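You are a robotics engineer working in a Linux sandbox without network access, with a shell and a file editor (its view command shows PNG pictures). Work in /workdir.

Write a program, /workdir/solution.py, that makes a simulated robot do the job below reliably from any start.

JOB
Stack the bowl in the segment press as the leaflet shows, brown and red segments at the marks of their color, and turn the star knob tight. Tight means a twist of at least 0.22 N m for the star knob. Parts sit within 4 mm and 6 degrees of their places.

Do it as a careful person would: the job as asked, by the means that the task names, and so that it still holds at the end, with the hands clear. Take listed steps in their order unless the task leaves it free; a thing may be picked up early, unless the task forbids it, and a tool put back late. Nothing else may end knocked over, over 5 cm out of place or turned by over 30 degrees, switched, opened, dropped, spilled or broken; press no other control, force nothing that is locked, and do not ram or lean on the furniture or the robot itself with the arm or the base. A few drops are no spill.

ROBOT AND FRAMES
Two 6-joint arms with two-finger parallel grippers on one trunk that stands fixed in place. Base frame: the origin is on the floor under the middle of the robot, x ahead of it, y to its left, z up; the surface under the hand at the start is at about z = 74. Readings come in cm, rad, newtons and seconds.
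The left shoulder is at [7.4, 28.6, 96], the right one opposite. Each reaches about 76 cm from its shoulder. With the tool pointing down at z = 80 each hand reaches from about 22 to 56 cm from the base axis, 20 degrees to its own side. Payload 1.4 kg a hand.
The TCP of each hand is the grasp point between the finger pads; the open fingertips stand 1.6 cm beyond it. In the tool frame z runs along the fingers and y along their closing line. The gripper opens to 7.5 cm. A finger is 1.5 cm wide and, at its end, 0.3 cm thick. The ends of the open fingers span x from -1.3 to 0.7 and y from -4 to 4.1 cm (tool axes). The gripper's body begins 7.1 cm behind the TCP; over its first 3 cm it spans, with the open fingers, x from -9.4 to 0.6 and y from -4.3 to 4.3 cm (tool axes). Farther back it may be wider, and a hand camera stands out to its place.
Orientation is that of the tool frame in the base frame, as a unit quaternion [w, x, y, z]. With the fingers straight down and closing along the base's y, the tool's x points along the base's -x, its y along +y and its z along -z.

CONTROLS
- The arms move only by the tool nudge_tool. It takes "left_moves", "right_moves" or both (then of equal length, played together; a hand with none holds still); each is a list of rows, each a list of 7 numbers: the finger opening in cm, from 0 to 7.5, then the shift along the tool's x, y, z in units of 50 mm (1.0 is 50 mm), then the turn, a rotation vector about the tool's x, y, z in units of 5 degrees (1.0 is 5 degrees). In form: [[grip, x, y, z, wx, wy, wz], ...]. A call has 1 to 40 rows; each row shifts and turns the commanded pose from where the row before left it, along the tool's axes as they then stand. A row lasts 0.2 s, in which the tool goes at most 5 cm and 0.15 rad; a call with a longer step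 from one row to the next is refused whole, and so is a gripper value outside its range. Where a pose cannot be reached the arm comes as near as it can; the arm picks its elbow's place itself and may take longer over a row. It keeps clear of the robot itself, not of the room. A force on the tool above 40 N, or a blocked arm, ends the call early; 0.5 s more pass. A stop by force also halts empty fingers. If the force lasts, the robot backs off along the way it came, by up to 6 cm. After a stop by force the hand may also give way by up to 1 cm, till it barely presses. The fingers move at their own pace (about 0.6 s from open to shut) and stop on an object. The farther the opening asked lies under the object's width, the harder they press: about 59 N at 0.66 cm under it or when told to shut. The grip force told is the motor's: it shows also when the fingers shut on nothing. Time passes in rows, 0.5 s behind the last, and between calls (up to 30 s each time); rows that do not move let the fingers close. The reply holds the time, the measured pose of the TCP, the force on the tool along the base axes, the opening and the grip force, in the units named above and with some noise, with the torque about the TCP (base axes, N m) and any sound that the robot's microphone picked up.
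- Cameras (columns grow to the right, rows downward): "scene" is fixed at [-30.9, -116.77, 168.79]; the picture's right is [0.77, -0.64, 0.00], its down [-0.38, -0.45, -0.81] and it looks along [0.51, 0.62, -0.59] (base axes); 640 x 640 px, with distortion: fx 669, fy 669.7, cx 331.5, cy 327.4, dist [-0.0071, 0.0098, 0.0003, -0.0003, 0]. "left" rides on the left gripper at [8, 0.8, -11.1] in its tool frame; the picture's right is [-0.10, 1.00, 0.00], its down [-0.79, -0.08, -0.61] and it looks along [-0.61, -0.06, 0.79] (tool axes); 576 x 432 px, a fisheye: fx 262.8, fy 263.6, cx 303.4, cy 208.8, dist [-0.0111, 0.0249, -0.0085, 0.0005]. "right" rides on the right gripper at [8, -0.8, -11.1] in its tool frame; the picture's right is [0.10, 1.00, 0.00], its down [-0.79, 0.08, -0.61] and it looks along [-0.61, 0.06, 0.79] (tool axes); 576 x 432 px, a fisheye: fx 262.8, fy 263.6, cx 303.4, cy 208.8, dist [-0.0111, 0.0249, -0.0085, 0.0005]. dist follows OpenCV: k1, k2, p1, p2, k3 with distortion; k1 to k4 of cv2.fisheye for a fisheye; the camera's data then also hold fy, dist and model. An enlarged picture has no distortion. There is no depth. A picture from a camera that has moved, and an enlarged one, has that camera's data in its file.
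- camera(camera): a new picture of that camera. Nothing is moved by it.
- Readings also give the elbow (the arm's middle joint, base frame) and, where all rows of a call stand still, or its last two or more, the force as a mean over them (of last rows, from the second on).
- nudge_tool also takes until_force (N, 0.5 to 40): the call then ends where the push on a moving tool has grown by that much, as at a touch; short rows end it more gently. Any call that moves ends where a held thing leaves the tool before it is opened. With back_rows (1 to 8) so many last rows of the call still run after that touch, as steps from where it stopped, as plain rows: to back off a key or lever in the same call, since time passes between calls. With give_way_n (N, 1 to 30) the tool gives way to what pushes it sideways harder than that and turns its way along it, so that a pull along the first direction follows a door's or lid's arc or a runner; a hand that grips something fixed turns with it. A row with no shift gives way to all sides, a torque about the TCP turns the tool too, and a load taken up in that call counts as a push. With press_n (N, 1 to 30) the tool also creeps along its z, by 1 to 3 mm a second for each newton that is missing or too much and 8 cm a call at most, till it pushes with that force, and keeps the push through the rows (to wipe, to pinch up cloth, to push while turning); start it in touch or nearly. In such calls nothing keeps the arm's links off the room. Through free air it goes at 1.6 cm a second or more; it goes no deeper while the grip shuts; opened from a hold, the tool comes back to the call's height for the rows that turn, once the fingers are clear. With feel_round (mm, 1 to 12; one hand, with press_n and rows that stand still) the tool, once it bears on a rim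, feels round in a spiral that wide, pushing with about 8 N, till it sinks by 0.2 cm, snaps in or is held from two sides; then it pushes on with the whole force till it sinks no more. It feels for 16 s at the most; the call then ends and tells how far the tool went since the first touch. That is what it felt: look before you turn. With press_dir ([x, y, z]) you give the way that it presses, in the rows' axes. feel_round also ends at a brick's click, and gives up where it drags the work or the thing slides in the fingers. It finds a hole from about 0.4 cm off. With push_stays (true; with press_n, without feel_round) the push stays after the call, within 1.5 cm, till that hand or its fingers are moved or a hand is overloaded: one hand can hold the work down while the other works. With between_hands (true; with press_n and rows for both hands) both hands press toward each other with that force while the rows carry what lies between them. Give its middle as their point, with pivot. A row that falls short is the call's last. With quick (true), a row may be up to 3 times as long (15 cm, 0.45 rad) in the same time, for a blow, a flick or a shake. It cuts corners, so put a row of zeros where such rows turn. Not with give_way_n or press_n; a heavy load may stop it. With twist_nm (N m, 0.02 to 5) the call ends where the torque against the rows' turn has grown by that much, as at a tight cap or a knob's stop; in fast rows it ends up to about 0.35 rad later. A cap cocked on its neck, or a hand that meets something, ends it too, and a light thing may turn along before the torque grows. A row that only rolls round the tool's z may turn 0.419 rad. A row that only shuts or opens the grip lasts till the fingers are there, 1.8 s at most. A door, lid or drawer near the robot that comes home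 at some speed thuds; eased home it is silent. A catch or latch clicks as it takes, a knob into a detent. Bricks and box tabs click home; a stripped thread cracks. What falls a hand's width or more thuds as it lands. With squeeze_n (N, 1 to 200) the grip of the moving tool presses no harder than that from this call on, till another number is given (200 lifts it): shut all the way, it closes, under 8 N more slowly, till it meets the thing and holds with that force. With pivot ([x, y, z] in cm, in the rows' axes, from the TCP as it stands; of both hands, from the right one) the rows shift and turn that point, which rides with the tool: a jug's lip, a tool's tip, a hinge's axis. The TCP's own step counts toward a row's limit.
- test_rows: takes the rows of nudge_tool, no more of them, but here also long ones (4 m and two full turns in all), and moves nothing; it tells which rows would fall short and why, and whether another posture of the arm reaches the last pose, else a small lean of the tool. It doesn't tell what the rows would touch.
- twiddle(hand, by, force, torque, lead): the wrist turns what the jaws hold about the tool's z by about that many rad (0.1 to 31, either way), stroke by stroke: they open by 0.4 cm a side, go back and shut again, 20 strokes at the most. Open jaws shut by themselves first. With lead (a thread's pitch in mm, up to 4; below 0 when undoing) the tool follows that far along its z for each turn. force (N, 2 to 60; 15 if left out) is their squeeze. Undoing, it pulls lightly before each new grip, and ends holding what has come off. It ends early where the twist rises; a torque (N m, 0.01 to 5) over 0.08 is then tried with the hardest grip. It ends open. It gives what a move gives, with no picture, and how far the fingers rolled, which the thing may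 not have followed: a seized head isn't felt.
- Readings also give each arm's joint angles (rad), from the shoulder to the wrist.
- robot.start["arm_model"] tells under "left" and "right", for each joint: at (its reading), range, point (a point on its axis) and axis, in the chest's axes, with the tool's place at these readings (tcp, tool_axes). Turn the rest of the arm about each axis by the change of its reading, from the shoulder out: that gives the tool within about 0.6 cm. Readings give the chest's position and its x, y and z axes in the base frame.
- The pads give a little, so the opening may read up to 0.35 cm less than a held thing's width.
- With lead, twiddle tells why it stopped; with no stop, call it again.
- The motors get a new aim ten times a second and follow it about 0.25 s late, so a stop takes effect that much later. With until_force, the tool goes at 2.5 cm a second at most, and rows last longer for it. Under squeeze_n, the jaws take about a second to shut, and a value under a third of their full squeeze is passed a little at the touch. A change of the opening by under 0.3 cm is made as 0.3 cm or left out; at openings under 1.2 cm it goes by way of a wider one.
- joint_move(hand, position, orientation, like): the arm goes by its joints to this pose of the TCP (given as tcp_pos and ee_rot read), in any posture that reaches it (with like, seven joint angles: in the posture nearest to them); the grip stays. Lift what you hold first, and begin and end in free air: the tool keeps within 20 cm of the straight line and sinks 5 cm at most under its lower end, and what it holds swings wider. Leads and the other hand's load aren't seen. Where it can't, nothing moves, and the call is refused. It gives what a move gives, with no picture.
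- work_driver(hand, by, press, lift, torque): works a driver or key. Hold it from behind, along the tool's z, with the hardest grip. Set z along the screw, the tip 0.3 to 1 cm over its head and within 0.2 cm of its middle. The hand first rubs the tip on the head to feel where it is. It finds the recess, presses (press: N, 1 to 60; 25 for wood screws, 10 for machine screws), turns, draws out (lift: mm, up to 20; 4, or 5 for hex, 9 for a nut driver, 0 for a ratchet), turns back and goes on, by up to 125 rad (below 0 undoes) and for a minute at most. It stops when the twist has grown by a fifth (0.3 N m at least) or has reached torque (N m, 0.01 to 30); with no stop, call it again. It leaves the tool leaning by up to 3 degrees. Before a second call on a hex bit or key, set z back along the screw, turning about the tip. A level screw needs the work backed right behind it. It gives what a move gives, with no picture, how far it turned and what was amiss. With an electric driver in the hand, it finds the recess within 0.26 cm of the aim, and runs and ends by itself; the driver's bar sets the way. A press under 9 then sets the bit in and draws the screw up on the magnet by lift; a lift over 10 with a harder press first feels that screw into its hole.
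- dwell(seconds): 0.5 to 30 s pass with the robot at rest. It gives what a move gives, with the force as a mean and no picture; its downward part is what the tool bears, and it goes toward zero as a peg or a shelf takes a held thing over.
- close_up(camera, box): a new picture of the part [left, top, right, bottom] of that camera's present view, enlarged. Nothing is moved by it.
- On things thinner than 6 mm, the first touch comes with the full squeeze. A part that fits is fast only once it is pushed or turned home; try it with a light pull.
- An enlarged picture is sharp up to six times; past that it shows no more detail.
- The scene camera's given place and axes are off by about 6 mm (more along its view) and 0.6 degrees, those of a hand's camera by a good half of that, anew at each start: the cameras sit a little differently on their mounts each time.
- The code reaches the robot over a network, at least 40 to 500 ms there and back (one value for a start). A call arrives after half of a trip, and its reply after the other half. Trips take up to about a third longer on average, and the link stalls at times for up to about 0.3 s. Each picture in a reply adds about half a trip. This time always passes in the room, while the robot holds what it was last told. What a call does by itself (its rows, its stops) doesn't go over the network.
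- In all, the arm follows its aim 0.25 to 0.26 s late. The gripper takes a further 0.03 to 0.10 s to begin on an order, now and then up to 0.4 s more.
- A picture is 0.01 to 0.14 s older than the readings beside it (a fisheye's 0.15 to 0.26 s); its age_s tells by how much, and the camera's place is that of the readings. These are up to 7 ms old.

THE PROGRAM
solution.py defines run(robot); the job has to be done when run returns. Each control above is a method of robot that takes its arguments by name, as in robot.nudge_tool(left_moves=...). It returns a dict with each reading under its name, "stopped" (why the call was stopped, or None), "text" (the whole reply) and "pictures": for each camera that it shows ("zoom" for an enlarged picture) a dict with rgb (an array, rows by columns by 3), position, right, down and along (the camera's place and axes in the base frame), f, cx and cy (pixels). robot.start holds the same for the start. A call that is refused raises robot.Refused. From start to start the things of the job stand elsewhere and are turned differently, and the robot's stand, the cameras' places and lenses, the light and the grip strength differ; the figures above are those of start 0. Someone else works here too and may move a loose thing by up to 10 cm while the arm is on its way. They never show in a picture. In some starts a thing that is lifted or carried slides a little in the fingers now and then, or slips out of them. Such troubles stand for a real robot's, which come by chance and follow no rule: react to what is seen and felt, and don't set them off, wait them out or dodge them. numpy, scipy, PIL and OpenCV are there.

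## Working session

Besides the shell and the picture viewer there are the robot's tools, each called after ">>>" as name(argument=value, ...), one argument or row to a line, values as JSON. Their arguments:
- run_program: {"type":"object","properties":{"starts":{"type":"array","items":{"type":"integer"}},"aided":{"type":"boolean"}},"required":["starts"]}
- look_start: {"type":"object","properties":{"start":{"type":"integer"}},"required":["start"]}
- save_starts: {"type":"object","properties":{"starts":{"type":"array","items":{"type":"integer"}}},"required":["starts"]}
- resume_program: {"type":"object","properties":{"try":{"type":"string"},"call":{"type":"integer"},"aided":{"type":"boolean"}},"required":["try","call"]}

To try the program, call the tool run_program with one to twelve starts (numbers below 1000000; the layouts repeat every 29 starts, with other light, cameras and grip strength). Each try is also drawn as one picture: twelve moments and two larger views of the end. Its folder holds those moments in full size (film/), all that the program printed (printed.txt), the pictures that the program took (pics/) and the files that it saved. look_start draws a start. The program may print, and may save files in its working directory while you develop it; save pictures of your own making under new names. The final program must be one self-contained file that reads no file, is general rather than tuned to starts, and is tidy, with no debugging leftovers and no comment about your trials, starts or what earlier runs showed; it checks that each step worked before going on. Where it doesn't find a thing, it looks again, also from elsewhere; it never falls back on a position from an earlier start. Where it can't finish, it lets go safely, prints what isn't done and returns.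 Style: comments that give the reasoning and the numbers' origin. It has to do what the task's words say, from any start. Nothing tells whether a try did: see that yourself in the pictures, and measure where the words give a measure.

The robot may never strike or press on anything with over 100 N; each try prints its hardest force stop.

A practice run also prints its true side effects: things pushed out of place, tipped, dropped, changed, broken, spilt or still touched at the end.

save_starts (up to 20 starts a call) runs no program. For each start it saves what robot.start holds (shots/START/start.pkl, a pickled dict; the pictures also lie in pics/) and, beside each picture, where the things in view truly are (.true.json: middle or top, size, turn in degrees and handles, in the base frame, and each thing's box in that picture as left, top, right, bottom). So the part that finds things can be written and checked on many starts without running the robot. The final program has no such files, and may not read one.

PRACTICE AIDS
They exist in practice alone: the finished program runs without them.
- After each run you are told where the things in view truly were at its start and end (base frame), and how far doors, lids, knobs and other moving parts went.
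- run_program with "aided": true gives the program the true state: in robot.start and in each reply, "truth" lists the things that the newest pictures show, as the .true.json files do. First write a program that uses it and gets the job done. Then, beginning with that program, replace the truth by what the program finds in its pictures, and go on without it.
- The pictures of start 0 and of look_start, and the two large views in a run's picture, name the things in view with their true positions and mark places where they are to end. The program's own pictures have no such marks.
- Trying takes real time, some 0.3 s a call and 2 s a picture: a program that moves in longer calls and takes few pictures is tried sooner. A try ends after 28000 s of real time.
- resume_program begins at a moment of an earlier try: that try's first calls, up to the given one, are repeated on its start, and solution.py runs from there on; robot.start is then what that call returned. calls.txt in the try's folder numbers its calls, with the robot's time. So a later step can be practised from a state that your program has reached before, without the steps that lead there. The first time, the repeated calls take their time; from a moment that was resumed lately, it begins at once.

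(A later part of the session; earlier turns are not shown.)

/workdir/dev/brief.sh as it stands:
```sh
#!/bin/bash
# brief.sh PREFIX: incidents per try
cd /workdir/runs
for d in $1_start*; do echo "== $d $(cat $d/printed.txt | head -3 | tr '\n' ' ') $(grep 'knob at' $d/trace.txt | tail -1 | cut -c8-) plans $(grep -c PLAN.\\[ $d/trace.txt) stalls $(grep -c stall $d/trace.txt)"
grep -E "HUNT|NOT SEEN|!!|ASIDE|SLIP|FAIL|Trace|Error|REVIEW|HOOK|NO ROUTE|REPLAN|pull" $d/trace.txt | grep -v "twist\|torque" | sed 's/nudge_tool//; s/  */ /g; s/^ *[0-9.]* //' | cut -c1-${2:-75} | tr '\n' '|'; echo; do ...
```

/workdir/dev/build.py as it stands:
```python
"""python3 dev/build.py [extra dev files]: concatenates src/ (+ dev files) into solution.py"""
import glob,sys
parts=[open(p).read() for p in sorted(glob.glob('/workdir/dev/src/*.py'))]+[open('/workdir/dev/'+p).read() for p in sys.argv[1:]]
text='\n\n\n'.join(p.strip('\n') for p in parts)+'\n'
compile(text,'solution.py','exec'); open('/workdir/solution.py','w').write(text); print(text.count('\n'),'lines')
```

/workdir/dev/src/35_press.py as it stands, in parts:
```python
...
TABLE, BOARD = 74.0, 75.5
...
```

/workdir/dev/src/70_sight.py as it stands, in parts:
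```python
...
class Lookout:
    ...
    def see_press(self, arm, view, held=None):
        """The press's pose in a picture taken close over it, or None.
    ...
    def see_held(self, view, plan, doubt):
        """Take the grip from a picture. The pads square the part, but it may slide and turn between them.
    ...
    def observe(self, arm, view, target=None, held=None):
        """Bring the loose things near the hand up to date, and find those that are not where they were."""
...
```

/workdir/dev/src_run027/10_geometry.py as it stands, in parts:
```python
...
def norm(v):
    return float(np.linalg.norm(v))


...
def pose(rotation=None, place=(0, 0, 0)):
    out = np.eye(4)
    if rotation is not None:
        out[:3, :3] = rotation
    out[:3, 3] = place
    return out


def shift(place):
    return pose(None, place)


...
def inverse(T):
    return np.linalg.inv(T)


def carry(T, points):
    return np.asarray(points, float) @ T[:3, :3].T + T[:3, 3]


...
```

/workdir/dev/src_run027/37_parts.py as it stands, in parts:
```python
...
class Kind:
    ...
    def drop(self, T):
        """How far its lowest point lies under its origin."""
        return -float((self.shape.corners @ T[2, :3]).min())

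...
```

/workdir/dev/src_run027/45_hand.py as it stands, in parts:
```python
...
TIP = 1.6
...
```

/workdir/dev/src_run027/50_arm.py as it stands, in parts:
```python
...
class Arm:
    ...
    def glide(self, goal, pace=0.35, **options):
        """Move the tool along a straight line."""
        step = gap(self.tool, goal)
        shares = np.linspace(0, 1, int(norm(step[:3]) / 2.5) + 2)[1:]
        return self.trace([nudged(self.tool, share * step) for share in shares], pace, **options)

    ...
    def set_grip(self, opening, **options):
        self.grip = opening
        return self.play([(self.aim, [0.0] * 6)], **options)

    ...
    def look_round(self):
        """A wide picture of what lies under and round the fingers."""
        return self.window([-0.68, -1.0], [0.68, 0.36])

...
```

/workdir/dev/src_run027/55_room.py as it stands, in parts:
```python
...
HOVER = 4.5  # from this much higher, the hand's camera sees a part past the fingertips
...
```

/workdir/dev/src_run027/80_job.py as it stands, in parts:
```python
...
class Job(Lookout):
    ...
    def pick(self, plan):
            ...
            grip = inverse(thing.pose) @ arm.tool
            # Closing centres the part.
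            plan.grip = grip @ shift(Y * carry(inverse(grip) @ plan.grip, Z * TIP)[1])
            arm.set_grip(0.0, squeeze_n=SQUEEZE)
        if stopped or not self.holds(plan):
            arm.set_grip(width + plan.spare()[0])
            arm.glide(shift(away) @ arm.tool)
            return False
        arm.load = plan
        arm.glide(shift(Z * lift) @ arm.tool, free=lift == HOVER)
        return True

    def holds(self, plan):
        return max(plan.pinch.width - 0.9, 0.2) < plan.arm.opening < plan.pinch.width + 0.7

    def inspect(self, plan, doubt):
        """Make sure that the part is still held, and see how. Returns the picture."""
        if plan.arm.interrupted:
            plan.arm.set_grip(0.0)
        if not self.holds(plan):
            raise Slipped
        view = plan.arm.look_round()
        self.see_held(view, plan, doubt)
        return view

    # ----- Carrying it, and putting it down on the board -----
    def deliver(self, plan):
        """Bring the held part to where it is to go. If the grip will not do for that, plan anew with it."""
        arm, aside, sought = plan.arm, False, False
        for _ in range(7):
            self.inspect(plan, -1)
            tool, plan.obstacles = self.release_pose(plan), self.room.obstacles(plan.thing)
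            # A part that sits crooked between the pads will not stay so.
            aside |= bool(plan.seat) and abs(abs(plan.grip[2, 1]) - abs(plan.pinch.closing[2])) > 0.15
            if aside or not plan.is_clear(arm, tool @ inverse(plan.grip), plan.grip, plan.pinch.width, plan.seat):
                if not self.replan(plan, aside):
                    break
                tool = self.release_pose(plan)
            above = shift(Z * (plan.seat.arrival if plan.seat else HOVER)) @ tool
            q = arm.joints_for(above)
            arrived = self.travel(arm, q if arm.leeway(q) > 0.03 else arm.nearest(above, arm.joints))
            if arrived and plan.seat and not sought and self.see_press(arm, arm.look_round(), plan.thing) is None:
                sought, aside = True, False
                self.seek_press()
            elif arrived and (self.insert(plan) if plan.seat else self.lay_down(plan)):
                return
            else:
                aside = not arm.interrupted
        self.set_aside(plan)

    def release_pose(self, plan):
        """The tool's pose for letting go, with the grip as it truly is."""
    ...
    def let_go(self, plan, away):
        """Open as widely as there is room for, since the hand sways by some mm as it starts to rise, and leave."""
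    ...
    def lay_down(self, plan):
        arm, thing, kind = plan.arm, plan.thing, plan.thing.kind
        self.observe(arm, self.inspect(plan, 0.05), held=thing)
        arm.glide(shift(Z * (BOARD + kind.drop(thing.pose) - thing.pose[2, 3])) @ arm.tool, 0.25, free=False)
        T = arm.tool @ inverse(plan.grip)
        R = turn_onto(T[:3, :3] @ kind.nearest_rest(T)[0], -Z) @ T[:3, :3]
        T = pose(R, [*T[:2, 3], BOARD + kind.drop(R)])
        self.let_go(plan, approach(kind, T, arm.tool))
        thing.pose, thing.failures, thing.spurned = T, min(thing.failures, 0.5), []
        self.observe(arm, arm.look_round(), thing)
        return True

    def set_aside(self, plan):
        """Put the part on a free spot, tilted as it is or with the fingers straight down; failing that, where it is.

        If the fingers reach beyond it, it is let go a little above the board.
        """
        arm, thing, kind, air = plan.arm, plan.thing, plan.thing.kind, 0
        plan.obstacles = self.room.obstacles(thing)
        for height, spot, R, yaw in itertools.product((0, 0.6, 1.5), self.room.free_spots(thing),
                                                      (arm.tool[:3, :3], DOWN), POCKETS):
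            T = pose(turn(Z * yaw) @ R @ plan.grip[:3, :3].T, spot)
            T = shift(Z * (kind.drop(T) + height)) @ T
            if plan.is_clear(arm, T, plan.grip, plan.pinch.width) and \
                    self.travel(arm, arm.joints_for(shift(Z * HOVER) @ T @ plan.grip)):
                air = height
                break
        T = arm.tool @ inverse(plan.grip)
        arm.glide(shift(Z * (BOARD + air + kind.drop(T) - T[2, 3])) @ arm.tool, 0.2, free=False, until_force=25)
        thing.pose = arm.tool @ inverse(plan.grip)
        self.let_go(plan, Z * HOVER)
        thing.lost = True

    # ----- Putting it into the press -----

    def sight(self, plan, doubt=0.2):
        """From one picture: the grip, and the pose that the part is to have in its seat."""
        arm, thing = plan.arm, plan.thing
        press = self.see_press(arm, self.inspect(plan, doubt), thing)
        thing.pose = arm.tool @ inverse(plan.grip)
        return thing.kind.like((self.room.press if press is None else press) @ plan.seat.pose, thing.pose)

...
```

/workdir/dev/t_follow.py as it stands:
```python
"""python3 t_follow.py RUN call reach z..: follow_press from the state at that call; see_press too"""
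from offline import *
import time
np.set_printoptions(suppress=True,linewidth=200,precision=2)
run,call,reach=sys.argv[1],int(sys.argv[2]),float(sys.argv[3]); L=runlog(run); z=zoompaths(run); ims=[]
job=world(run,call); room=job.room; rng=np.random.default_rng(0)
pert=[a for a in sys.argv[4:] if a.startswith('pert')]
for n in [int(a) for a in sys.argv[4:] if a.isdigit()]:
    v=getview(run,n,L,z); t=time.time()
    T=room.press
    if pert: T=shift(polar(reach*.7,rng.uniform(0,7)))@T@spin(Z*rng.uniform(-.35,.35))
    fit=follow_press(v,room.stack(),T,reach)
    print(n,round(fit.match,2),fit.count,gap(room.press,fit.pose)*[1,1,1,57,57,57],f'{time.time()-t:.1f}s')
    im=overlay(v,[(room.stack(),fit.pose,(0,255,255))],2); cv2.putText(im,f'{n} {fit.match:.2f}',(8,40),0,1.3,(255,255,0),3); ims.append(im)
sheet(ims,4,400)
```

View /tmp/a.png

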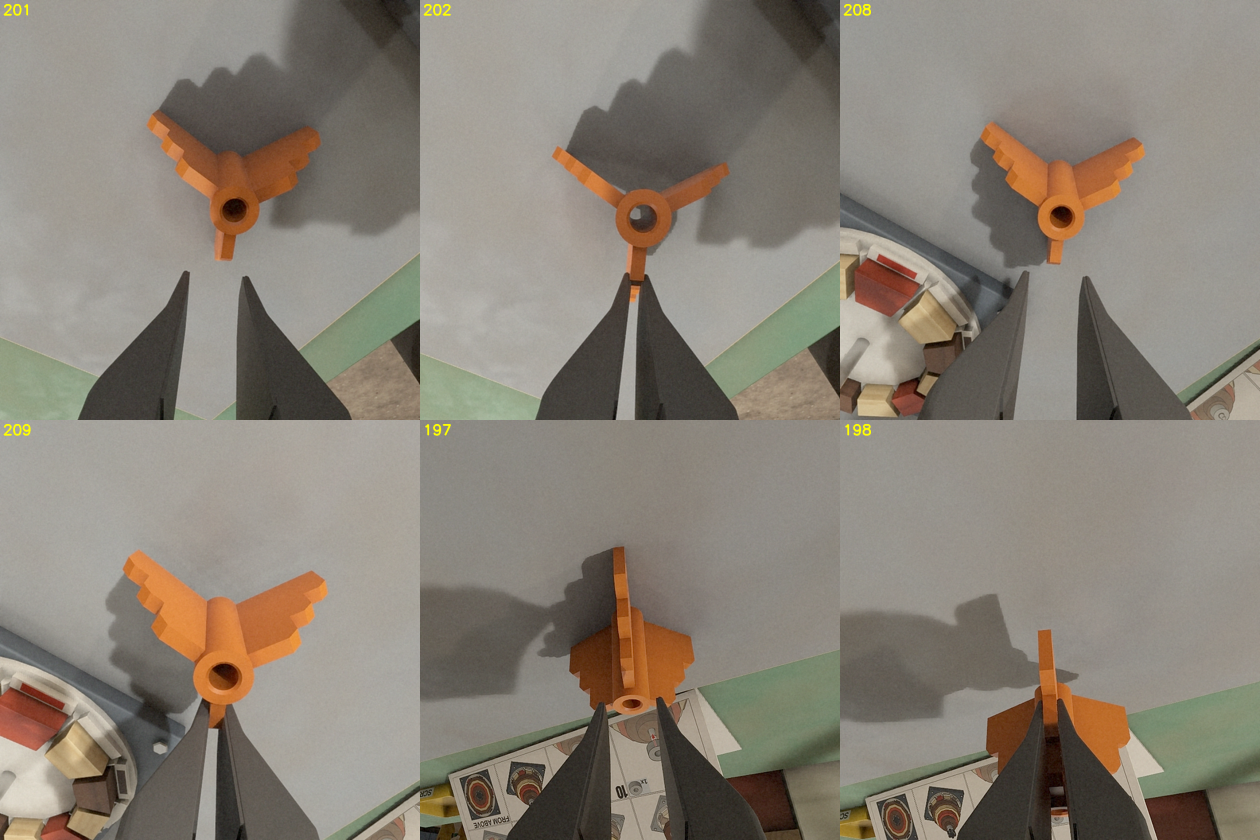

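```bash
cd /workdir/dev; python3 - <<'E'
import re
p='src/80_job.py'; s=open(p).read()
s=s.replace('''        arm.load = plan
        arm.glide(shift(Z * lift) @ arm.tool, free=lift == HOVER)
        return True

    def holds(self, plan):
        return max(plan.pinch.width - 0.9, 0.2) < plan.arm.opening < plan.pinch.width + 0.7

    def inspect(self, plan, doubt):
        """Make sure that the part is still held, and see how. Returns the picture."""
        if plan.arm.interrupted:
            plan.arm.set_grip(0.0)
        if not self.holds(plan):
            raise Slipped
        view = plan.arm.look_round()
        self.see_held(view, plan, doubt)
        return view
''','''        arm.load, grip, level = plan, plan.grip, thing.pose[2, 3] - kind.drop(thing.pose)
        arm.glide(shift(Z * lift) @ arm.tool, free=lift == HOVER)
        _, fit = self.inspect(plan, -1)
        slid = norm(carry(plan.grip - grip, Z * (TIP - 0.5)))  # at the middle of the pads
        if (fit.match < 0.3 or slid > 1.3) and thing.failures < 3:  # it might fall on the way
            self.put_down(plan, level)
        return arm.load is not None

    def holds(self, plan):
        return max(plan.pinch.width - 0.9, 0.2) < plan.arm.opening < plan.pinch.width + 0.7

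    def inspect(self, plan, doubt):
        """Make sure that the part is still held, and see how. Returns the picture and the fit."""
        if plan.arm.interrupted:
            plan.arm.set_grip(0.0)
        if not self.holds(plan):
            raise Slipped
        view = plan.arm.look_round()
        return view, self.see_held(view, plan, doubt)
''')
s=s.replace('''        for _ in range(7):
            self.inspect(plan, -1)
            tool, plan''','''        for _ in range(7):
            tool, plan''')
s=s.replace('''                aside = not arm.interrupted
        self.set_aside(plan)
''','''                aside = not arm.interrupted
            self.inspect(plan, -1)
        self.set_aside(plan)
''')
s=s.replace("self.observe(arm, self.inspect(plan, 0.05), held=thing)","self.observe(arm, self.inspect(plan, 0.05)[0], held=thing)")
s=s.replace("self.see_press(arm, self.inspect(plan, doubt), thing)","self.see_press(arm, self.inspect(plan, doubt)[0], thing)")
s=s.replace('''                air = height
                break
        T = arm.tool @ inverse(plan.grip)
        arm.glide(shift(Z * (BOARD + air + kind.drop(T) - T[2, 3])) @ arm.tool, 0.2, free=False, until_force=25)
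        thing.pose = arm.tool @ inverse(plan.grip)
        self.let_go(plan, Z * HOVER)
        thing.lost = True
''','''                air = height
                break
        self.put_down(plan, BOARD + air)

    def put_down(self, plan, level):
        """Lower the part as it hangs until it touches or reaches that level, and let go. It is looked for anew."""
        arm, thing = plan.arm, plan.thing
        T = arm.tool @ inverse(plan.grip)
        arm.glide(shift(Z * (level + thing.kind.drop(T) - T[2, 3])) @ arm.tool, 0.2, free=False, until_force=25)
        thing.pose = arm.tool @ inverse(plan.grip)
        self.let_go(plan, Z * HOVER)
        thing.lost = True
''')
s=s.replace("def sight(self, plan, doubt=0.2):","def sight(self, plan, doubt=0.25):")
open(p,'w').write(s)
E
grep -n "def carry" -A6 src/10_geometry.py; cat src/10_geometry.py src/20_shapes.py src/35_press.py src/40_chain.py src/45_hand.py
```

```text
63:def carry(T, points):
64-    return np.asarray(points, float) @ T[:3, :3].T + T[:3, 3]
65-
66-
67-def nudged(T, step):
68-    """T shifted by step[:3] and turned about its own origin by step[3:], both in the outer axes."""
69-    return pose(turn(step[3:]) @ T[:3, :3], T[:3, 3] + step[:3])
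import collections
import contextlib
import copy
import functools
import itertools

import cv2
import numpy as np
from scipy.spatial import ConvexHull
from scipy.spatial.transform import Rotation

# ---------------------------------------------------------------------------------------------
# Rigid motions. Lengths are in cm, angles in rad, poses are 4 x 4 matrices.
# ---------------------------------------------------------------------------------------------
X, Y, Z = np.eye(3)
DEG = np.pi / 180


def unit(v):
    v = np.asarray(v, float)
    return v / np.maximum(np.linalg.norm(v, axis=-1, keepdims=True), 1e-12)


def norm(v):
    return float(np.linalg.norm(v))


def turn(vector):
    """The rotation matrix of a rotation vector."""
    return cv2.Rodrigues(np.asarray(vector, float).copy())[0]


def turn_vector(matrix):
    return Rotation.from_matrix(matrix).as_rotvec()


def turn_onto(a, b):
    """The least rotation that takes direction a to direction b."""
    axis = np.cross(a, b)
    return turn(unit(axis) * np.arctan2(norm(axis), np.dot(a, b)))


def pose(rotation=None, place=(0, 0, 0)):
    out = np.eye(4)
    if rotation is not None:
        out[:3, :3] = rotation
    out[:3, 3] = place
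    return out


def shift(place):
    return pose(None, place)


def spin(vector):
    return pose(turn(vector))


def inverse(T):
    return np.linalg.inv(T)


def carry(T, points):
    return np.asarray(points, float) @ T[:3, :3].T + T[:3, 3]


def nudged(T, step):
    """T shifted by step[:3] and turned about its own origin by step[3:], both in the outer axes."""
    return pose(turn(step[3:]) @ T[:3, :3], T[:3, 3] + step[:3])


def gap(T, goal):
    """The step for which nudged(T, step) is the goal."""
    return np.r_[goal[:3, 3] - T[:3, 3], turn_vector(goal[:3, :3] @ T[:3, :3].T)]


def polar(radius, angle, z=0.0):
    return np.array([radius * np.cos(angle), radius * np.sin(angle), z])


def wrap(angle, period=2 * np.pi):
    return (angle + period / 2) % period - period / 2


def yaw_of(T):
    return np.arctan2(T[1, 0], T[0, 0])
# ---------------------------------------------------------------------------------------------
# Shapes: edges to be matched with pictures, and convex solids that hide or hinder.
# ---------------------------------------------------------------------------------------------
class Solids:
    """A union of convex solids, each given by its corner points."""

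    def __init__(self, corners):
        self.corners = [np.asarray(c, float) for c in corners]
        planes = [np.unique(ConvexHull(c).equations.round(4), axis=0) for c in self.corners]
        most = max(len(p) for p in planes)
        self.planes = np.array([np.vstack([p, np.repeat(p[:1], most - len(p), 0)]) for p in planes])
        self.points = np.vstack(self.corners)
        self.low, self.high = self.points.min(0), self.points.max(0)
        self.middle = (self.low + self.high) / 2
        self.radius = float(np.linalg.norm(self.points - self.middle, axis=1).max())

    def skin(self):
        """Points along the edges and across the faces, closer together on small things."""
        spacing, points = np.clip(self.radius / 11, 0.55, 8), [self.points]
        for corners in self.corners:
            for a, b in {tuple(sorted(pair)) for face in ConvexHull(corners).simplices
                         for pair in zip(face, np.roll(face, 1))}:
                points.append(np.linspace(corners[a], corners[b], int(norm(corners[a] - corners[b]) / spacing) + 2))
        points = np.vstack(points)
        return points[np.unique(np.round(points / (0.5 * spacing)), axis=0, return_index=True)[1]]

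    def distance(self, points):
        """A lower bound of each point's distance from the solids; negative inside."""
        return (self.planes[:, :, :3] @ points.T + self.planes[:, :, 3:]).max(1).min(0)

    def hides(self, points, eye, grown=-0.03):
        """Which points are hidden from the eye. Shrunk a little, a solid spares its own edges."""
        at_point = self.planes[:, :, :3] @ points.T + self.planes[:, :, 3:] - grown
        at_eye = (self.planes[:, :, :3] @ eye + self.planes[:, :, 3] - grown)[:, :, None]
        slope = at_eye - at_point
        cut = -at_point / np.where(np.abs(slope) < 1e-9, 1e-9, slope)
        enter = np.where(slope <= -1e-9, cut, 0).max(1)
        leave = np.where(slope > -1e-9, cut, 1).min(1)
        return (enter < leave).any(0)


def apart(body, other, most):
    """The distance between two bodies, or most if it is more. A body is a pair of solids and their pose."""
    (a, A), (b, B) = body, other
    T = inverse(A) @ B
    if norm(np.maximum(np.abs(carry(T, b.middle) - a.middle) - (a.high - a.middle), 0)) < b.radius + most:
        for solids, points in ((a, carry(T, b.skin)), (b, carry(inverse(T), a.skin))):
            points = points[((points > solids.low - most) & (points < solids.high + most)).all(1)]
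            most = min(most, solids.distance(points).min()) if len(points) and most > 0 else most
    return most


class Shape:
    """Edges are (start, end, one face's normal, the other's, round); a round one shows only as an outline."""

    def __init__(self, edges, solids, spacing=0.2):
        rows = []
        for a, b, n1, n2, is_round in edges:
            count = max(1, round(norm(b - a) / spacing))
            for t in (np.arange(count) + 0.5) / count:
                rows.append(np.r_[a + t * (b - a), unit(b - a), unit(n1), unit(n2), is_round])
        rows = np.array(rows)
        self.points, self.along, self.n1, self.n2 = (rows[:, i:i + 3] for i in (0, 3, 6, 9))
        self.round = rows[:, 12] > 0
        self.solids = Solids(solids)
        self.corners = self.solids.points
        self.radius = float(np.linalg.norm(self.corners, axis=1).max())

    def visible(self, eye):
        """The numbers of the edge points that the eye sees, and which of them lie on the outline."""
        sight = unit(eye - self.points)
        front1, front2 = (sight * self.n1).sum(1) > 0, (sight * self.n2).sum(1) > 0
        outline = front1 != front2
        index = np.flatnonzero(np.where(self.round, outline, front1 | front2))
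        index = index[~self.solids.hides(self.points[index], eye)]
        return index, outline[index]

    def joined(self, others):
        """This shape together with others, each given with its pose in this one's frame."""
        whole, parts = copy.copy(self), [(self, np.eye(4))] + others
        whole.points = np.vstack([carry(T, shape.points) for shape, T in parts])
        for name in ("along", "n1", "n2"):
            setattr(whole, name, np.vstack([getattr(shape, name) @ T[:3, :3].T for shape, T in parts]))
        whole.round = np.concatenate([shape.round for shape, _ in parts])
        whole.solids = Solids([carry(T, corners) for shape, T in parts for corners in shape.solids.corners])
        return whole


def prism_corners(polygon, low, high):
    return np.array([[x, y, z] for z in (low, high) for x, y in polygon])


def box(x0, x1, y0, y1, low, high):
    return prism_corners(rectangle(x0, x1, y0, y1), low, high)


def prism_edges(polygon, low, high):
    """The edges of a counter-clockwise polygon drawn out along z."""
    p = np.c_[polygon, np.zeros(len(polygon))]
    sides = unit(np.cross(np.roll(p, -1, 0) - p, Z))
    edges = []
    for i, a in enumerate(p):
        b = p[(i + 1) % len(p)]
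        edges += [(a + low * Z, b + low * Z, sides[i], -Z, False), (a + high * Z, b + high * Z, sides[i], Z, False),
                  (a + low * Z, a + high * Z, sides[i], sides[i - 1], sides[i] @ sides[i - 1] > np.cos(25 * DEG))]
    return edges


def regular(radius, sides=24, phase=0.0):
    return [polar(radius, phase + 2 * np.pi * i / sides)[:2] for i in range(sides)]


def rectangle(x0, x1, y0, y1):
    return [(x0, y0), (x1, y0), (x1, y1), (x0, y1)]


def painted(polygon, z, facing=Z):
    """The border of a mark or a hole on a level face."""
    p = np.c_[polygon, np.full(len(polygon), z)]
    return [(a, b, facing, facing, False) for a, b in zip(p, np.roll(p, -1, 0))]


def placed(T, edges):
    R = T[:3, :3]
    return [(carry(T, a), carry(T, b), R @ n1, R @ n2, r) for a, b, n1, n2, r in edges]


# ---------------------------------------------------------------------------------------------
# The press. Its origin is on the board under the rod, its x points at a red mark. The sizes of
# the press and of the parts are measured from enlarged pictures of them.
# ---------------------------------------------------------------------------------------------
TABLE, BOARD = 74.0, 75.5
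BASE_TOP, FLOOR, BOSS_TOP, FENCE_TOP, DIVIDER_TOP, ROD_TOP = 1.96, 2.6, 3.0, 3.21, 3.5, 15.8
POCKETS = 30 * DEG * np.arange(12)  # marks alternate with plain pockets: red, plain, brown, plain
FLOOR_MARK, FENCE_MARK = rectangle(5.96, 7.34, -1.0, 1.0), rectangle(8.18, 8.74, -1.3, 1.3)


def press_shape():
    base, plate, rod = rectangle(-9.5, 9.5, -9.5, 9.5), regular(9.39, 36), regular(0.487, 16)
    boss, fence = regular(5.38 / np.cos(15 * DEG), 12, 15 * DEG), rectangle(8.02, 8.89, -1.93, 1.93)
    edges = painted(base, BASE_TOP) + painted(plate, FLOOR) + painted(boss, BOSS_TOP)
    edges += [e for e in prism_edges(rod, BOSS_TOP + 0.3, ROD_TOP - 1.0) if e[4]]
    solids = [prism_corners(base, 0, BASE_TOP), prism_corners(regular(9.39, 12), BASE_TOP, FLOOR),
              prism_corners(boss, FLOOR, BOSS_TOP), prism_corners(regular(0.487, 8), BOSS_TOP, ROD_TOP)]
    for number, angle in enumerate(POCKETS):
        T = spin(Z * angle)
        edges += placed(T, painted(fence, FENCE_TOP))
        solids.append(carry(T, prism_corners(fence, FLOOR, FENCE_TOP)))
        solids.append(carry(T @ spin(Z * 15 * DEG), box(5.45, 8.55, -0.1, 0.1, FLOOR, DIVIDER_TOP - 0.05)))
        if number % 2 == 0:
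            edges += placed(T, painted(FLOOR_MARK, FLOOR + 0.01) + painted(FENCE_MARK, FENCE_TOP + 0.01))
    for x, y in rectangle(-8.25, 8.25, -8.25, 8.25):
        edges += placed(shift([x, y, 0]), painted(regular(0.6, 6), 2.36))
    return Shape(edges, solids)


PRESS = press_shape()


def from_above(views, level, corner, cells, cell):
    """The views laid onto a level plane, rows along x and columns along y, and which cells they cover."""
    rows, columns = np.mgrid[:cells[0], :cells[1]]
    points = np.stack([corner[0] + cell * rows, corner[1] + cell * columns, np.full(rows.shape, level)], -1)
    picture, seen = np.zeros(points.shape, np.float32), np.zeros(rows.shape, bool)
    for view in views:
        pixels = view.project(points).astype(np.float32)
        shown = view.shows(pixels) & ~seen
        smooth = cv2.GaussianBlur(view.rgb, (0, 0), 2.0)
        picture[shown] = cv2.remap(smooth, pixels, None, cv2.INTER_LINEAR)[shown]
        seen |= shown
    return picture, seen


def guess_press(views, near, reach):
    """The pose within reach of near at which a drawing of the press from above fits best, and how well."""
    cell, half = 0.5, 23
    cells = 2 * (int(reach / cell) + half) + 1
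    corner = np.asarray(near[:2]) - cell * (cells // 2)
    picture, seen = from_above(views, BOARD + FLOOR, corner, (cells, cells), cell)
    if seen.sum() < 500:
        return 0.0, None
    picture[~seen] = np.median(picture[seen], axis=0)

    def features(rgb):
        red = np.maximum(rgb[..., 0] - rgb[..., 1], 0)
        return cv2.GaussianBlur(np.dstack([rgb[..., 1], 2 * red]), (0, 0), 1.0)

    picture, best = features(picture), (0.0, None)
    for yaw in np.arange(0, 120, 5) * DEG:
        drawing = np.full((2 * half + 1, 2 * half + 1, 3), 90, np.float32)
        patches = [(0, regular(9.2), (200, 200, 200))]
        patches += [(angle, mark, (75, 60, 55) if number % 2 else (200, 60, 50))
                    for number, angle in enumerate(POCKETS[::2]) for mark in (FLOOR_MARK, FENCE_MARK)]
        for angle, polygon, colour in patches:
            pixels = (np.array(polygon) @ turn(Z * (yaw + angle))[:2, :2].T / cell + half)[:, ::-1]
            cv2.fillConvexPoly(drawing, np.round(16 * pixels).astype(np.int32), colour, shift=4)
        scores = cv2.matchTemplate(picture, features(drawing), cv2.TM_CCOEFF_NORMED)
        row, column = np.unravel_index(scores.argmax(), scores.shape)
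        if scores[row, column] > best[0]:
            place = corner + cell * (np.array([row, column]) + half)
            best = float(scores[row, column]), pose(turn(Z * yaw), [*place, BOARD])
    return best


def find_press(view, near, reach):
    """Fit the empty press to a view that shows all of it. The marks repeat every 120 degrees; the base does not."""
    score, guess = guess_press([view], near, reach)
    if score < 0.3:
        return Fit(None)
    loose = [3, 3, 3, 0.1, 0.1, 0.1]
    rough = fit_edges(view, PRESS, guess, loose, 24).pose
    fits = [fit_edges(view, PRESS, rough @ spin(Z * third * 120 * DEG), loose, 8) for third in range(3)]
    return max(fits, key=lambda fit: fit.match)


def follow_press(view, stack, T, reach):
    """Fit the press with the parts in it, if it has been shoved from T by up to reach and turned by 24 degrees."""
    turned = [T @ spin(Z * yaw * DEG) for yaw in range(-24, 25, 4)]
    starts = sweep(view, stack, turned, square_grid(reach, 0.4) @ [X, Y])
    fits = [fit_edges(view, stack, start, [1, 1, 0.6, 0.015, 0.015, 0.08], 12) for start in starts]
    return max(fits, key=lambda fit: fit.match)
# ---------------------------------------------------------------------------------------------
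# Kinematics of one arm, from robot.start["arm_model"].
# ---------------------------------------------------------------------------------------------
JOINTS = [0, 1, 3, 4, 5, 6]  # the third of the seven readings belongs to no joint


def turns(axis, angles):
    """Rotation matrices about one axis, for many angles."""
    K = np.cross(np.eye(3), axis)
    angles = np.asarray(angles)[..., None, None]
    return np.eye(3) + np.sin(angles) * K + (1 - np.cos(angles)) * (K @ K)


def angle_about(axis, a, b):
    return np.arctan2(np.cross(a, b) @ axis, (a * b).sum(-1) - (a @ axis) * (b @ axis))


def apply(matrices, vectors):
    return np.einsum("...ij,...j->...i", matrices, vectors)


class Chain:
    """Base turn, three parallel pitch joints, wrist yaw and roll."""

    def __init__(self, start, side):
        model = start["arm_model"][side]
        chest = pose(Rotation.from_matrix(np.array(start["chest axes"]).T).as_matrix(), start["chest position"])
        self.at = np.array(model["at"])[JOINTS]
        self.low, self.high = np.array(model["range"])[JOINTS].T
        self.points = carry(chest, np.array(model["point"])[JOINTS])
        self.axes = unit(np.array(model["axis"])[JOINTS]) @ chest[:3, :3].T
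        self.tool = chest @ pose(Rotation.from_matrix(np.array(model["tool_axes"]).T).as_matrix(), model["tcp"])
        self.wrist = self.points[5] + self.axes[5] * ((self.points[4] - self.points[5]) @ self.axes[5])
        # The elbow stays bent by 20 degrees; nearer to straight, small steps would take large turns.
        self.bend = angle_about(self.axes[1], self.points[2] - self.points[1], self.points[3] - self.points[2])
        self.low[2] = self.at[2] - self.bend + 20 * DEG

    def links(self, q):
        """The motion of each link from where the model has it."""
        T, out = np.eye(4), []
        for point, axis, angle in zip(self.points, self.axes, q - self.at):
            R = turn(axis * angle)
            T = T @ pose(R, point - R @ point)
            out.append(T)
        return out

    def forward(self, q):
        return self.links(q)[-1] @ self.tool

    def joint_points(self, q):
        return np.array([carry(T, p) for T, p in zip(self.links(q), self.points)])

    def balls(self, q):
        """The centres of balls of 4.5 cm radius that fill the forearm and the two wrist motors."""
        links, points = self.links(q), self.joint_points(q)
        motor = carry(links[3], self.points[4] + 3.3 * unit(self.points[4] - self.wrist))
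        return np.vstack([np.linspace(points[2], points[3], 6), motor, carry(links[3], self.wrist)])

    def jacobian(self, q):
        links = self.links(q)
        axes = np.array([T[:3, :3] @ a for T, a in zip(links, self.axes)])
        levers = (links[-1] @ self.tool)[:3, 3] - [carry(T, p) for T, p in zip(links, self.points)]
        return np.vstack([np.cross(axes, levers).T, axes.T])

    def backward(self, tools):
        """The joint angles (elbow up) for one or many tool poses; not a number beyond the arm's length."""
        (a1, n, _, _, a5, a6), (p1, p2, p3, p4, _, _) = self.axes, self.points
        motion = np.asarray(tools) @ inverse(self.tool)
        wrist = apply(motion[..., :3, :3], self.wrist) + motion[..., :3, 3]
        t1 = angle_about(a1, self.wrist - p1, wrist - p1)
        undo = turns(a1, -t1)
        rest = undo @ motion[..., :3, :3]
        roll_axis = rest @ a6
        way = np.sign(n @ np.cross(a5, a6))
        t5 = np.arcsin(np.clip(way * roll_axis @ n, -1, 1)) - np.arcsin(way * a6 @ n)
        pitch = angle_about(n, turns(a5, t5) @ a6, roll_axis)
        t6 = angle_about(a6, a5, turns(a5, -t5) @ turns(n, -pitch) @ rest @ a5)
        reach = p1 + apply(undo, wrist - p1) - turns(n, pitch) @ (self.wrist - p4) - p2
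        upper, fore = p3 - p2, p4 - p3
        cosine = ((reach ** 2).sum(-1) - upper @ upper - fore @ fore) / (2 * norm(upper) * norm(fore))
        t3 = np.arccos(np.where(np.abs(cosine) < 1, cosine, np.nan)) - self.bend
        t2 = angle_about(n, upper + turns(n, t3) @ fore, reach)
        q = self.at + np.stack([t1, t2, t3, pitch - t2 - t3, t5, t6], -1)
        middle = (self.low + self.high) / 2
        return middle + wrap(q - middle)

    def leeway(self, q):
        """How far the joints are from the nearest end of a range."""
        return np.nan_to_num(np.minimum(q - self.low, self.high - q).min(-1), nan=-9.0)

    def nearest(self, tool, q, low, high):
        """Joint angles between low and high that bring the TCP to its place, with the least lean of the tool."""
        weight = np.array([1, 1, 1, 2, 2, 2.0])
        for _ in range(25):
            miss, J = weight * gap(self.forward(q), tool), weight[:, None] * self.jacobian(q)
            pull = J.T @ miss
            J[:, ((q <= low) & (pull < 0)) | ((q >= high) & (pull > 0))] = 0
            step = np.linalg.solve(J.T @ J + 0.5 * np.eye(6), J.T @ miss)
            q = np.clip(q + step * min(1, 0.3 / max(np.abs(step).max(), 1e-9)), low, high)
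            if np.abs(step).max() < 1e-3:
                break
        return q


# ---------------------------------------------------------------------------------------------
# The gripper in its tool frame, from the data sheet and from pictures of it.
# ---------------------------------------------------------------------------------------------
TIP = 1.6
FINGER_FRONT = 0.62
# Sections of a finger: z, x of its back edge, and its inner and outer face's distance from the pad.
FINGER = [(TIP, -0.47, 0.0, 0.28), (0.2, -1.74, 0.01, 0.52), (-1.15, -2.97, 0.09, 0.75), (-4.05, -5.6, 0.1, 1.96),
          (-5.5, -9.4, 0.1, 2.45), (-7.1, -9.4, 0.1, 2.45)]


def finger_solids(opening):
    return [np.array([[x, side * (opening / 2 + y), z] for z, back, inner, outer in pair
                      for x in (back, FINGER_FRONT) for y in (inner, outer)])
            for side in (-1, 1) for pair in (FINGER[0:3:2], FINGER[2:4], FINGER[3:6:2], FINGER[4:6])]


def finger_outline(opening):
    """The lines along which the hand's camera sees the fingers against the background."""
    line = [(-4.83, 0.22, -3.2), (-1.74, 0.01, 0.2), (-0.47, 0.01, TIP), (0.61, 0.01, TIP), (0.61, 0.278, TIP),
            (0.63, 0.754, -1.15), (0.63, 1.96, -4.05)]
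    lines = [(np.array(line) + Y * opening / 2) * [1, side, 1] for side in (-1, 1)]
    edges = [(a, b, X, X, False) for points in lines for a, b in zip(points, points[1:])]
    return Shape(edges, [box(-9, 0, -4, 4, -10, -8)], spacing=0.1)


@functools.lru_cache(maxsize=None)
def hand_solids(tenths, side):
    """Fingers at an opening in mm, the body, the camera on its stalk, the roll motor and a socket."""
    camera = np.array([8, 0.8 if side == "left" else -0.8, -11.1])
    cube = box(-1.3, 1.3, -1.3, 1.3, -1.4, 1.3) @ turn(Y * 142 * DEG).T + camera
    stalk = [end + corner for end in ([-2, 0, -12.6], camera + [0.4, 0, -0.6])
             for corner in box(0, 0.1, -0.7, 0.7, -0.7, 0.7)]
    return Solids(finger_solids(tenths / 10) + [
        box(-9.5, 0.7, -4.4, 4.4, -9.4, -6.5), cube, stalk,
        prism_corners(regular(3.3, 8), -21, -9.4) - 4.4 * X, box(-9.5, -7, -2, 2, -12, -9.4)])


def hand(opening, side):
    return hand_solids(int(round(10 * np.clip(opening, 0, 7.5))), side)
```

```bash
cd /workdir/dev; timeout 300 python3 t_follow.py 25_75 830 14 501 326 2>&1 | tail -5; cat opt_rod.py; python3 build.py opt_rod.py hook.py; python3 -m pyflakes /workdir/solution.py 2>&1 | head
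```

```text
501 0.75 572 [ 2.57 -2.72 -0.17  0.16  0.01  6.97] 1.3s
326 0.65 526 [ 2.58 -2.78  0.07  0.    0.1   7.18] 1.3s
CAP=1500
def leaflet(): return [[Seat(SPIDER, 3.3, angle=60 * DEG)],[Seat(DISC, 10.55)], [Seat(WASHER, 13.55)], [Seat(KNOB, 15.6)]]
2734 lines
python3.13: No module named pyflakes
```

>>> run_program(
  starts=[103,75,83],
  aided=true,
)

```text
start 103: the program ran to its end; ended at 755 s after 321 calls; force stops 0; side effects: none; picture: runs/028_start103/film.png
truly, at the start (base frame, cm): segment press middle [38.7, -20.0, 83.3], turned -90.0 degrees; maple segment middle [29.9, -6.6, 76.6], turned 77.0 degrees; walnut segment middle [30.0, 9.8, 76.6], turned -157.0 degrees; maple segment middle [25.9, 4.3, 75.2], turned -114.0 degrees; padauk segment middle [25.5, 16.7, 75.5], turned -112.0 degrees; maple segment middle [37.7, -5.0, 76.6], turned -89.0 degrees; walnut segment middle [36.9, 13.9, 76.6], turned 46.0 degrees; maple segment middle [37.7, 1.8, 76.6], turned -86.0 degrees; padauk segment middle [35.5, 21.9, 76.6], turned -156.0 degrees; maple segment middle [43.3, -3.1, 76.6], turned -5.0 degrees; walnut segment middle [43.9, 8.6, 76.6], turned -87.0 degrees; maple segment middle [41.9, 2.0, 76.6], turned 85.0 degrees; padauk segment middle [44.0, 20.8, 76.6], turned 14.0 degrees; centering spider middle [56.7, 3.0, 79.0], turned 161.0 degrees; large walnut ring middle [29.8, -39.3, 76.4], turned 174.0 degrees; middle maple ring middle [45.0, -55.5, 76.4], turned -90.0 degrees
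truly, at the end (base frame, cm): segment press middle [38.7, -20.0, 83.3], turned -90.0 degrees; maple segment middle [29.9, -6.6, 76.6], turned 77.0 degrees; walnut segment middle [30.0, 9.8, 76.6], turned -157.0 degrees; maple segment middle [25.9, 4.3, 75.2], turned -114.0 degrees; padauk segment middle [25.5, 16.7, 75.5], turned -112.0 degrees; maple segment middle [37.7, -5.0, 76.6], turned -89.0 degrees; walnut segment middle [36.9, 13.9, 76.6], turned 46.0 degrees; maple segment middle [37.7, 1.8, 76.6], turned -86.0 degrees; padauk segment middle [35.5, 21.9, 76.6], turned -156.0 degrees; maple segment middle [43.3, -3.1, 76.6], turned -5.0 degrees; walnut segment middle [43.9, 8.6, 76.6], turned -87.0 degrees; maple segment middle [41.9, 2.0, 76.6], turned 85.0 degrees; padauk segment middle [44.0, 20.8, 76.6], turned 14.0 degrees; centering spider middle [37.7, -19.4, 82.1], turned 149.0 degrees; large walnut ring middle [29.8, -39.3, 76.4], turned 174.0 degrees; middle maple ring middle [45.0, -55.5, 76.4], turned -90.0 degrees

start 75: the program ran to its end; ended at 709 s after 319 calls; force stops 0; side effects: none; picture: runs/028_start75/film.png
truly, at the start (base frame, cm): segment press middle [38.7, -20.0, 83.3], turned -90.0 degrees; maple segment middle [25.4, -6.3, 75.2], turned 93.0 degrees; walnut segment middle [31.5, 8.6, 76.6], turned -88.0 degrees; maple segment middle [31.5, 1.8, 76.6], turned -92.0 degrees; padauk segment middle [31.5, 15.4, 76.6], turned -85.0 degrees; maple segment middle [39.4, -6.0, 76.6], turned 103.0 degrees; walnut segment middle [38.9, 9.3, 76.6], turned -156.0 degrees; maple segment middle [37.7, 1.8, 76.6], turned -86.0 degrees; padauk segment middle [39.2, 25.6, 75.2], turned -13.0 degrees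; maple segment middle [43.9, -5.0, 76.6], turned -94.0 degrees; walnut segment middle [43.9, 8.6, 76.6], turned -87.0 degrees; maple segment middle [43.9, 1.8, 76.6], turned -91.0 degrees; padauk segment middle [41.4, 18.2, 76.6], turned 131.0 degrees; centering spider middle [53.3, 13.8, 79.0], turned 14.0 degrees; large walnut ring middle [37.3, -40.0, 76.4], turned -90.0 degrees; middle maple ring middle [45.0, -55.5, 76.4], turned -90.0 degrees
truly, at the end (base frame, cm): segment press middle [38.7, -20.0, 83.3], turned -90.0 degrees; maple segment middle [25.4, -6.3, 75.2], turned 93.0 degrees; walnut segment middle [31.5, 8.6, 76.6], turned -88.0 degrees; maple segment middle [31.5, 1.8, 76.6], turned -92.0 degrees; padauk segment middle [31.5, 15.4, 76.6], turned -85.0 degrees; maple segment middle [39.4, -6.0, 76.6], turned 103.0 degrees; walnut segment middle [38.9, 9.3, 76.6], turned -156.0 degrees; maple segment middle [37.7, 1.8, 76.6], turned -86.0 degrees; padauk segment middle [39.2, 25.6, 75.2], turned -13.0 degrees; maple segment middle [43.9, -5.0, 76.6], turned -94.0 degrees; walnut segment middle [43.9, 8.6, 76.6], turned -87.0 degrees; maple segment middle [43.9, 1.8, 76.6], turned -91.0 degrees; padauk segment middle [41.4, 18.2, 76.6], turned 131.0 degrees; centering spider middle [39.7, -19.4, 82.1], turned 29.0 degrees; large walnut ring middle [37.3, -40.0, 76.4], turned -90.0 degrees; middle maple ring middle [45.0, -55.5, 76.4], turned -90.0 degrees

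start 83: the program ran to its end; ended at 675 s after 293 calls; force stops 0; side effects: none; picture: runs/028_start83/film.png
truly, at the start (base frame, cm): segment press middle [30.2, -19.5, 83.3], turned 173.0 degrees; maple segment middle [25.6, -6.2, 76.6], turned -170.0 degrees; walnut segment middle [26.5, 8.6, 76.6], turned -88.0 degrees; maple segment middle [24.1, 1.4, 76.6], turned 140.0 degrees; padauk segment middle [20.5, 18.5, 75.5], turned -124.0 degrees; maple segment middle [32.7, -5.0, 76.6], turned -89.0 degrees; walnut segment middle [32.7, 8.6, 76.6], turned -93.0 degrees; maple segment middle [32.7, 1.8, 76.6], turned -86.0 degrees; padauk segment middle [35.8, 21.5, 76.6], turned 41.0 degrees; maple segment middle [39.9, -4.9, 76.6], turned -2.0 degrees; walnut segment middle [38.9, 8.6, 76.6], turned -87.0 degrees; maple segment middle [37.1, 2.0, 76.6], turned -100.0 degrees; padauk segment middle [40.5, 14.3, 76.6], turned 162.0 degrees; centering spider middle [53.8, 0.6, 79.0], turned 36.0 degrees; large walnut ring middle [32.3, -40.0, 76.4], turned -90.0 degrees; middle maple ring middle [40.0, -55.5, 76.4], turned -90.0 degrees
truly, at the end (base frame, cm): segment press middle [30.2, -19.4, 83.3], turned 173.0 degrees; maple segment middle [25.6, -6.2, 76.6], turned -170.0 degrees; walnut segment middle [26.5, 8.6, 76.6], turned -88.0 degrees; maple segment middle [24.1, 1.4, 76.6], turned 140.0 degrees; padauk segment middle [20.5, 18.5, 75.5], turned -124.0 degrees; maple segment middle [32.7, -5.0, 76.6], turned -89.0 degrees; walnut segment middle [32.7, 8.6, 76.6], turned -93.0 degrees; maple segment middle [32.7, 1.8, 76.6], turned -86.0 degrees; padauk segment middle [35.8, 21.5, 76.6], turned 41.0 degrees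; maple segment middle [39.9, -4.9, 76.6], turned -2.0 degrees; walnut segment middle [38.9, 8.6, 76.6], turned -87.0 degrees; maple segment middle [37.1, 2.0, 76.6], turned -100.0 degrees; padauk segment middle [40.5, 14.3, 76.6], turned 162.0 degrees; centering spider middle [29.0, -19.3, 82.1], turned 173.0 degrees; large walnut ring middle [32.3, -40.0, 76.4], turned -90.0 degrees; middle maple ring middle [40.0, -55.5, 76.4], turned -90.0 degrees
```

```bash
cd /workdir/dev; bash brief.sh 028; grep -h "held\|PLAN" ../runs/028_start103/trace.txt | cut -c1-150 | head -40
```

```text
== 028_start103  z89 knob at [  0.1  -0.3 162. ] plans 6 stalls 1
z39 PICK FAILED 6.58|
== 028_start75  z89 knob at [  0.3   0.2 161.8] plans 7 stalls 0
z22 PICK FAILED 2.4|z62 !! stopped in row 8 (right hand): the held thing left the tool|z62 SLIPPED 0.0 [ 32.9 -60.3 83. ]|z62 HUNT star knob [ 32.9 -60.2 81.6] False|
== 028_start83  z82 knob at [  0.5  -0.1 160.9] plans 5 stalls 0
z54 PICK FAILED 6.19|
  97.5 z21 PLAN [call 47] spider [55.2  3.9 78.7] t0 lean 45 pinch 1 right -> [ 57.  -28.4] t15 effort 1 lean 30 cost 31 cpu 48 wall 118
 156.6 z24    held 0.82 271 [ 1.9  0.  -1.8  0.   0.7  0.1] open 0.55
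 168.4 z26 PLAN [call 65] spider [ 56.5 -28.   79.3] t0 lean 0 pinch 1 right -> seat 60 effort 0 lean 0 cost 10 cpu 49 wall 163
 184.1 z28    held 0.64 312 [-0.1 -0.1  2.  -0.4 -2.1 -0.2] open 0.53
 222.1 z38 PLAN [call 103] base disc [ 60.5 -41.1  77.3] t1 lean 15 pinch 0 right -> seat 0 effort 0 lean 15 cost 15 cpu 52 wall 225
 233.1 z39 PLAN [call 106] base disc [ 60.5 -41.3  77.3] t0 lean 15 pinch 0 right -> seat 0 effort 0 lean 15 cost 16 cpu 52 wall 232
 257.3 z41    held 0.83 276 [ 1.1 -0.1  0.9 -0.6 -0.1 -0.2] open 4.7
 296.9 z50 PLAN [call 142] washer [ 31.7 -52.6  76.3] t0 lean 0 pinch 0 right -> seat 0 effort 0 lean 0 cost 10 cpu 55 wall 307
 316.0 z52    held 0.74 178 [-0.7  0.1  1.5  0.4 -1.1  0. ] open 3.27
 344.8 z61 PLAN [call 172] star knob [ 30.3 -59.1  76.9] t3 lean 3 pinch 0 right -> seat 0 effort 0 lean 0 cost 10 cpu 56 wall 353
 363.8 z63    held 0.68 344 [ 0.3 -0.1 -1.1  0.7  4.7 -0.3] open 4.22
```

```bash
cd /workdir/dev; awk '/PLAN.*star knob/{f=1} f{print}' ../runs/028_start75/trace.txt | cut -c1-170 | head -24; python3 show.py 28_75 3 420 61 62 63 64 65 66; grep -i "drop\|thud\|fell" ../runs/028_start75/*.txt | head
```

```text
 303.6 z61 PLAN [call 167] star knob [ 32.8 -60.2  77.1] t1 lean 1 pinch 0 right -> seat 0 effort 0 lean 0 cost 10 cpu 37 wall 310
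 309.0 z62    refit TARGET star knob [ 32.8 -60.2  77.1] 0.82 [-1.3  0.4  0.1  1.1 -0.1  0.7]
 315.7 z62    !! nudge_tool stopped in row 8 (right hand): the held thing left the tool
 319.9 z62 SLIPPED 0.0 [ 32.9 -60.3  83. ]
 323.1 z62 HUNT star knob [ 32.9 -60.2  81.6] False
 327.3 z63   -> [ 33.4 -60.1  77.1]
 327.3 z63 PLAN [call 179] star knob [ 33.4 -60.1  77.1] t1 lean 1 pinch 0 right -> seat 0 effort 0 lean 0 cost 10 cpu 39 wall 328
 331.2 z64    refit TARGET star knob [ 33.4 -60.1  77.1] 0.79 [-0.3  1.  -0.2 -0.6  0.  -0.4]
 341.4 z65    held 0.66 344 [ 0.8 -0.1 -1.7  0.3  4.5  0. ] open 4.25
 353.7 z67    held 0.72 347 [-1.   0.1  1.2 -0.5 -3.9  0.1] open 4.25
 355.9 z68 gate [ 0.5  0.3 -8.7 -0.3 -0.4 -0.1]
 357.4 z69 gate [ 0.7  0.2 -7.9 -0.2 -0.5 -0.1]
 358.9 z70 gate [ 0.6  0.6 -4.7  0.1 -0.9  0. ]
 360.5 z71 gate [ 1.   0.7  0.2  0.  -0.4  0.1]
 362.0 z72 gate [ 0.3  0.4  0.5 -0.1 -0.2  0.2]
 363.7 z72   step [ 0.3 -0.4 -0.4 -0.2  0.1  0.2] [7.6 1.8 0.9]
 363.7 z73 down [-0.3 -0.1 -0.1 -0.1  0.1  0.2]
 376.8 z74 thread [-0.5  0.1  0.6  0.3  0.  -0.1]
 402.9 z75 stroke [  0.2  -0.3 169.7] True False False 4.3
 428.6 z76 stroke [  0.2  -0.3 169. ] True False False 4.28
 453.3 z77 stroke [  0.2  -0.2 168.2] True False False 4.28
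 474.6 z78 stroke [  0.2  -0.4 167.5] True False False 4.28
 497.3 z79 stroke [  0.1  -0.3 166.8] True False False 4.28
 517.1 z80 stroke [  0.2  -0.3 166. ] True False False 4.28
```

```bash
cd /workdir/dev; python3 build.py hook.py; rm -rf src_run029; cp -r src src_run029
```

```text
2730 lines
```

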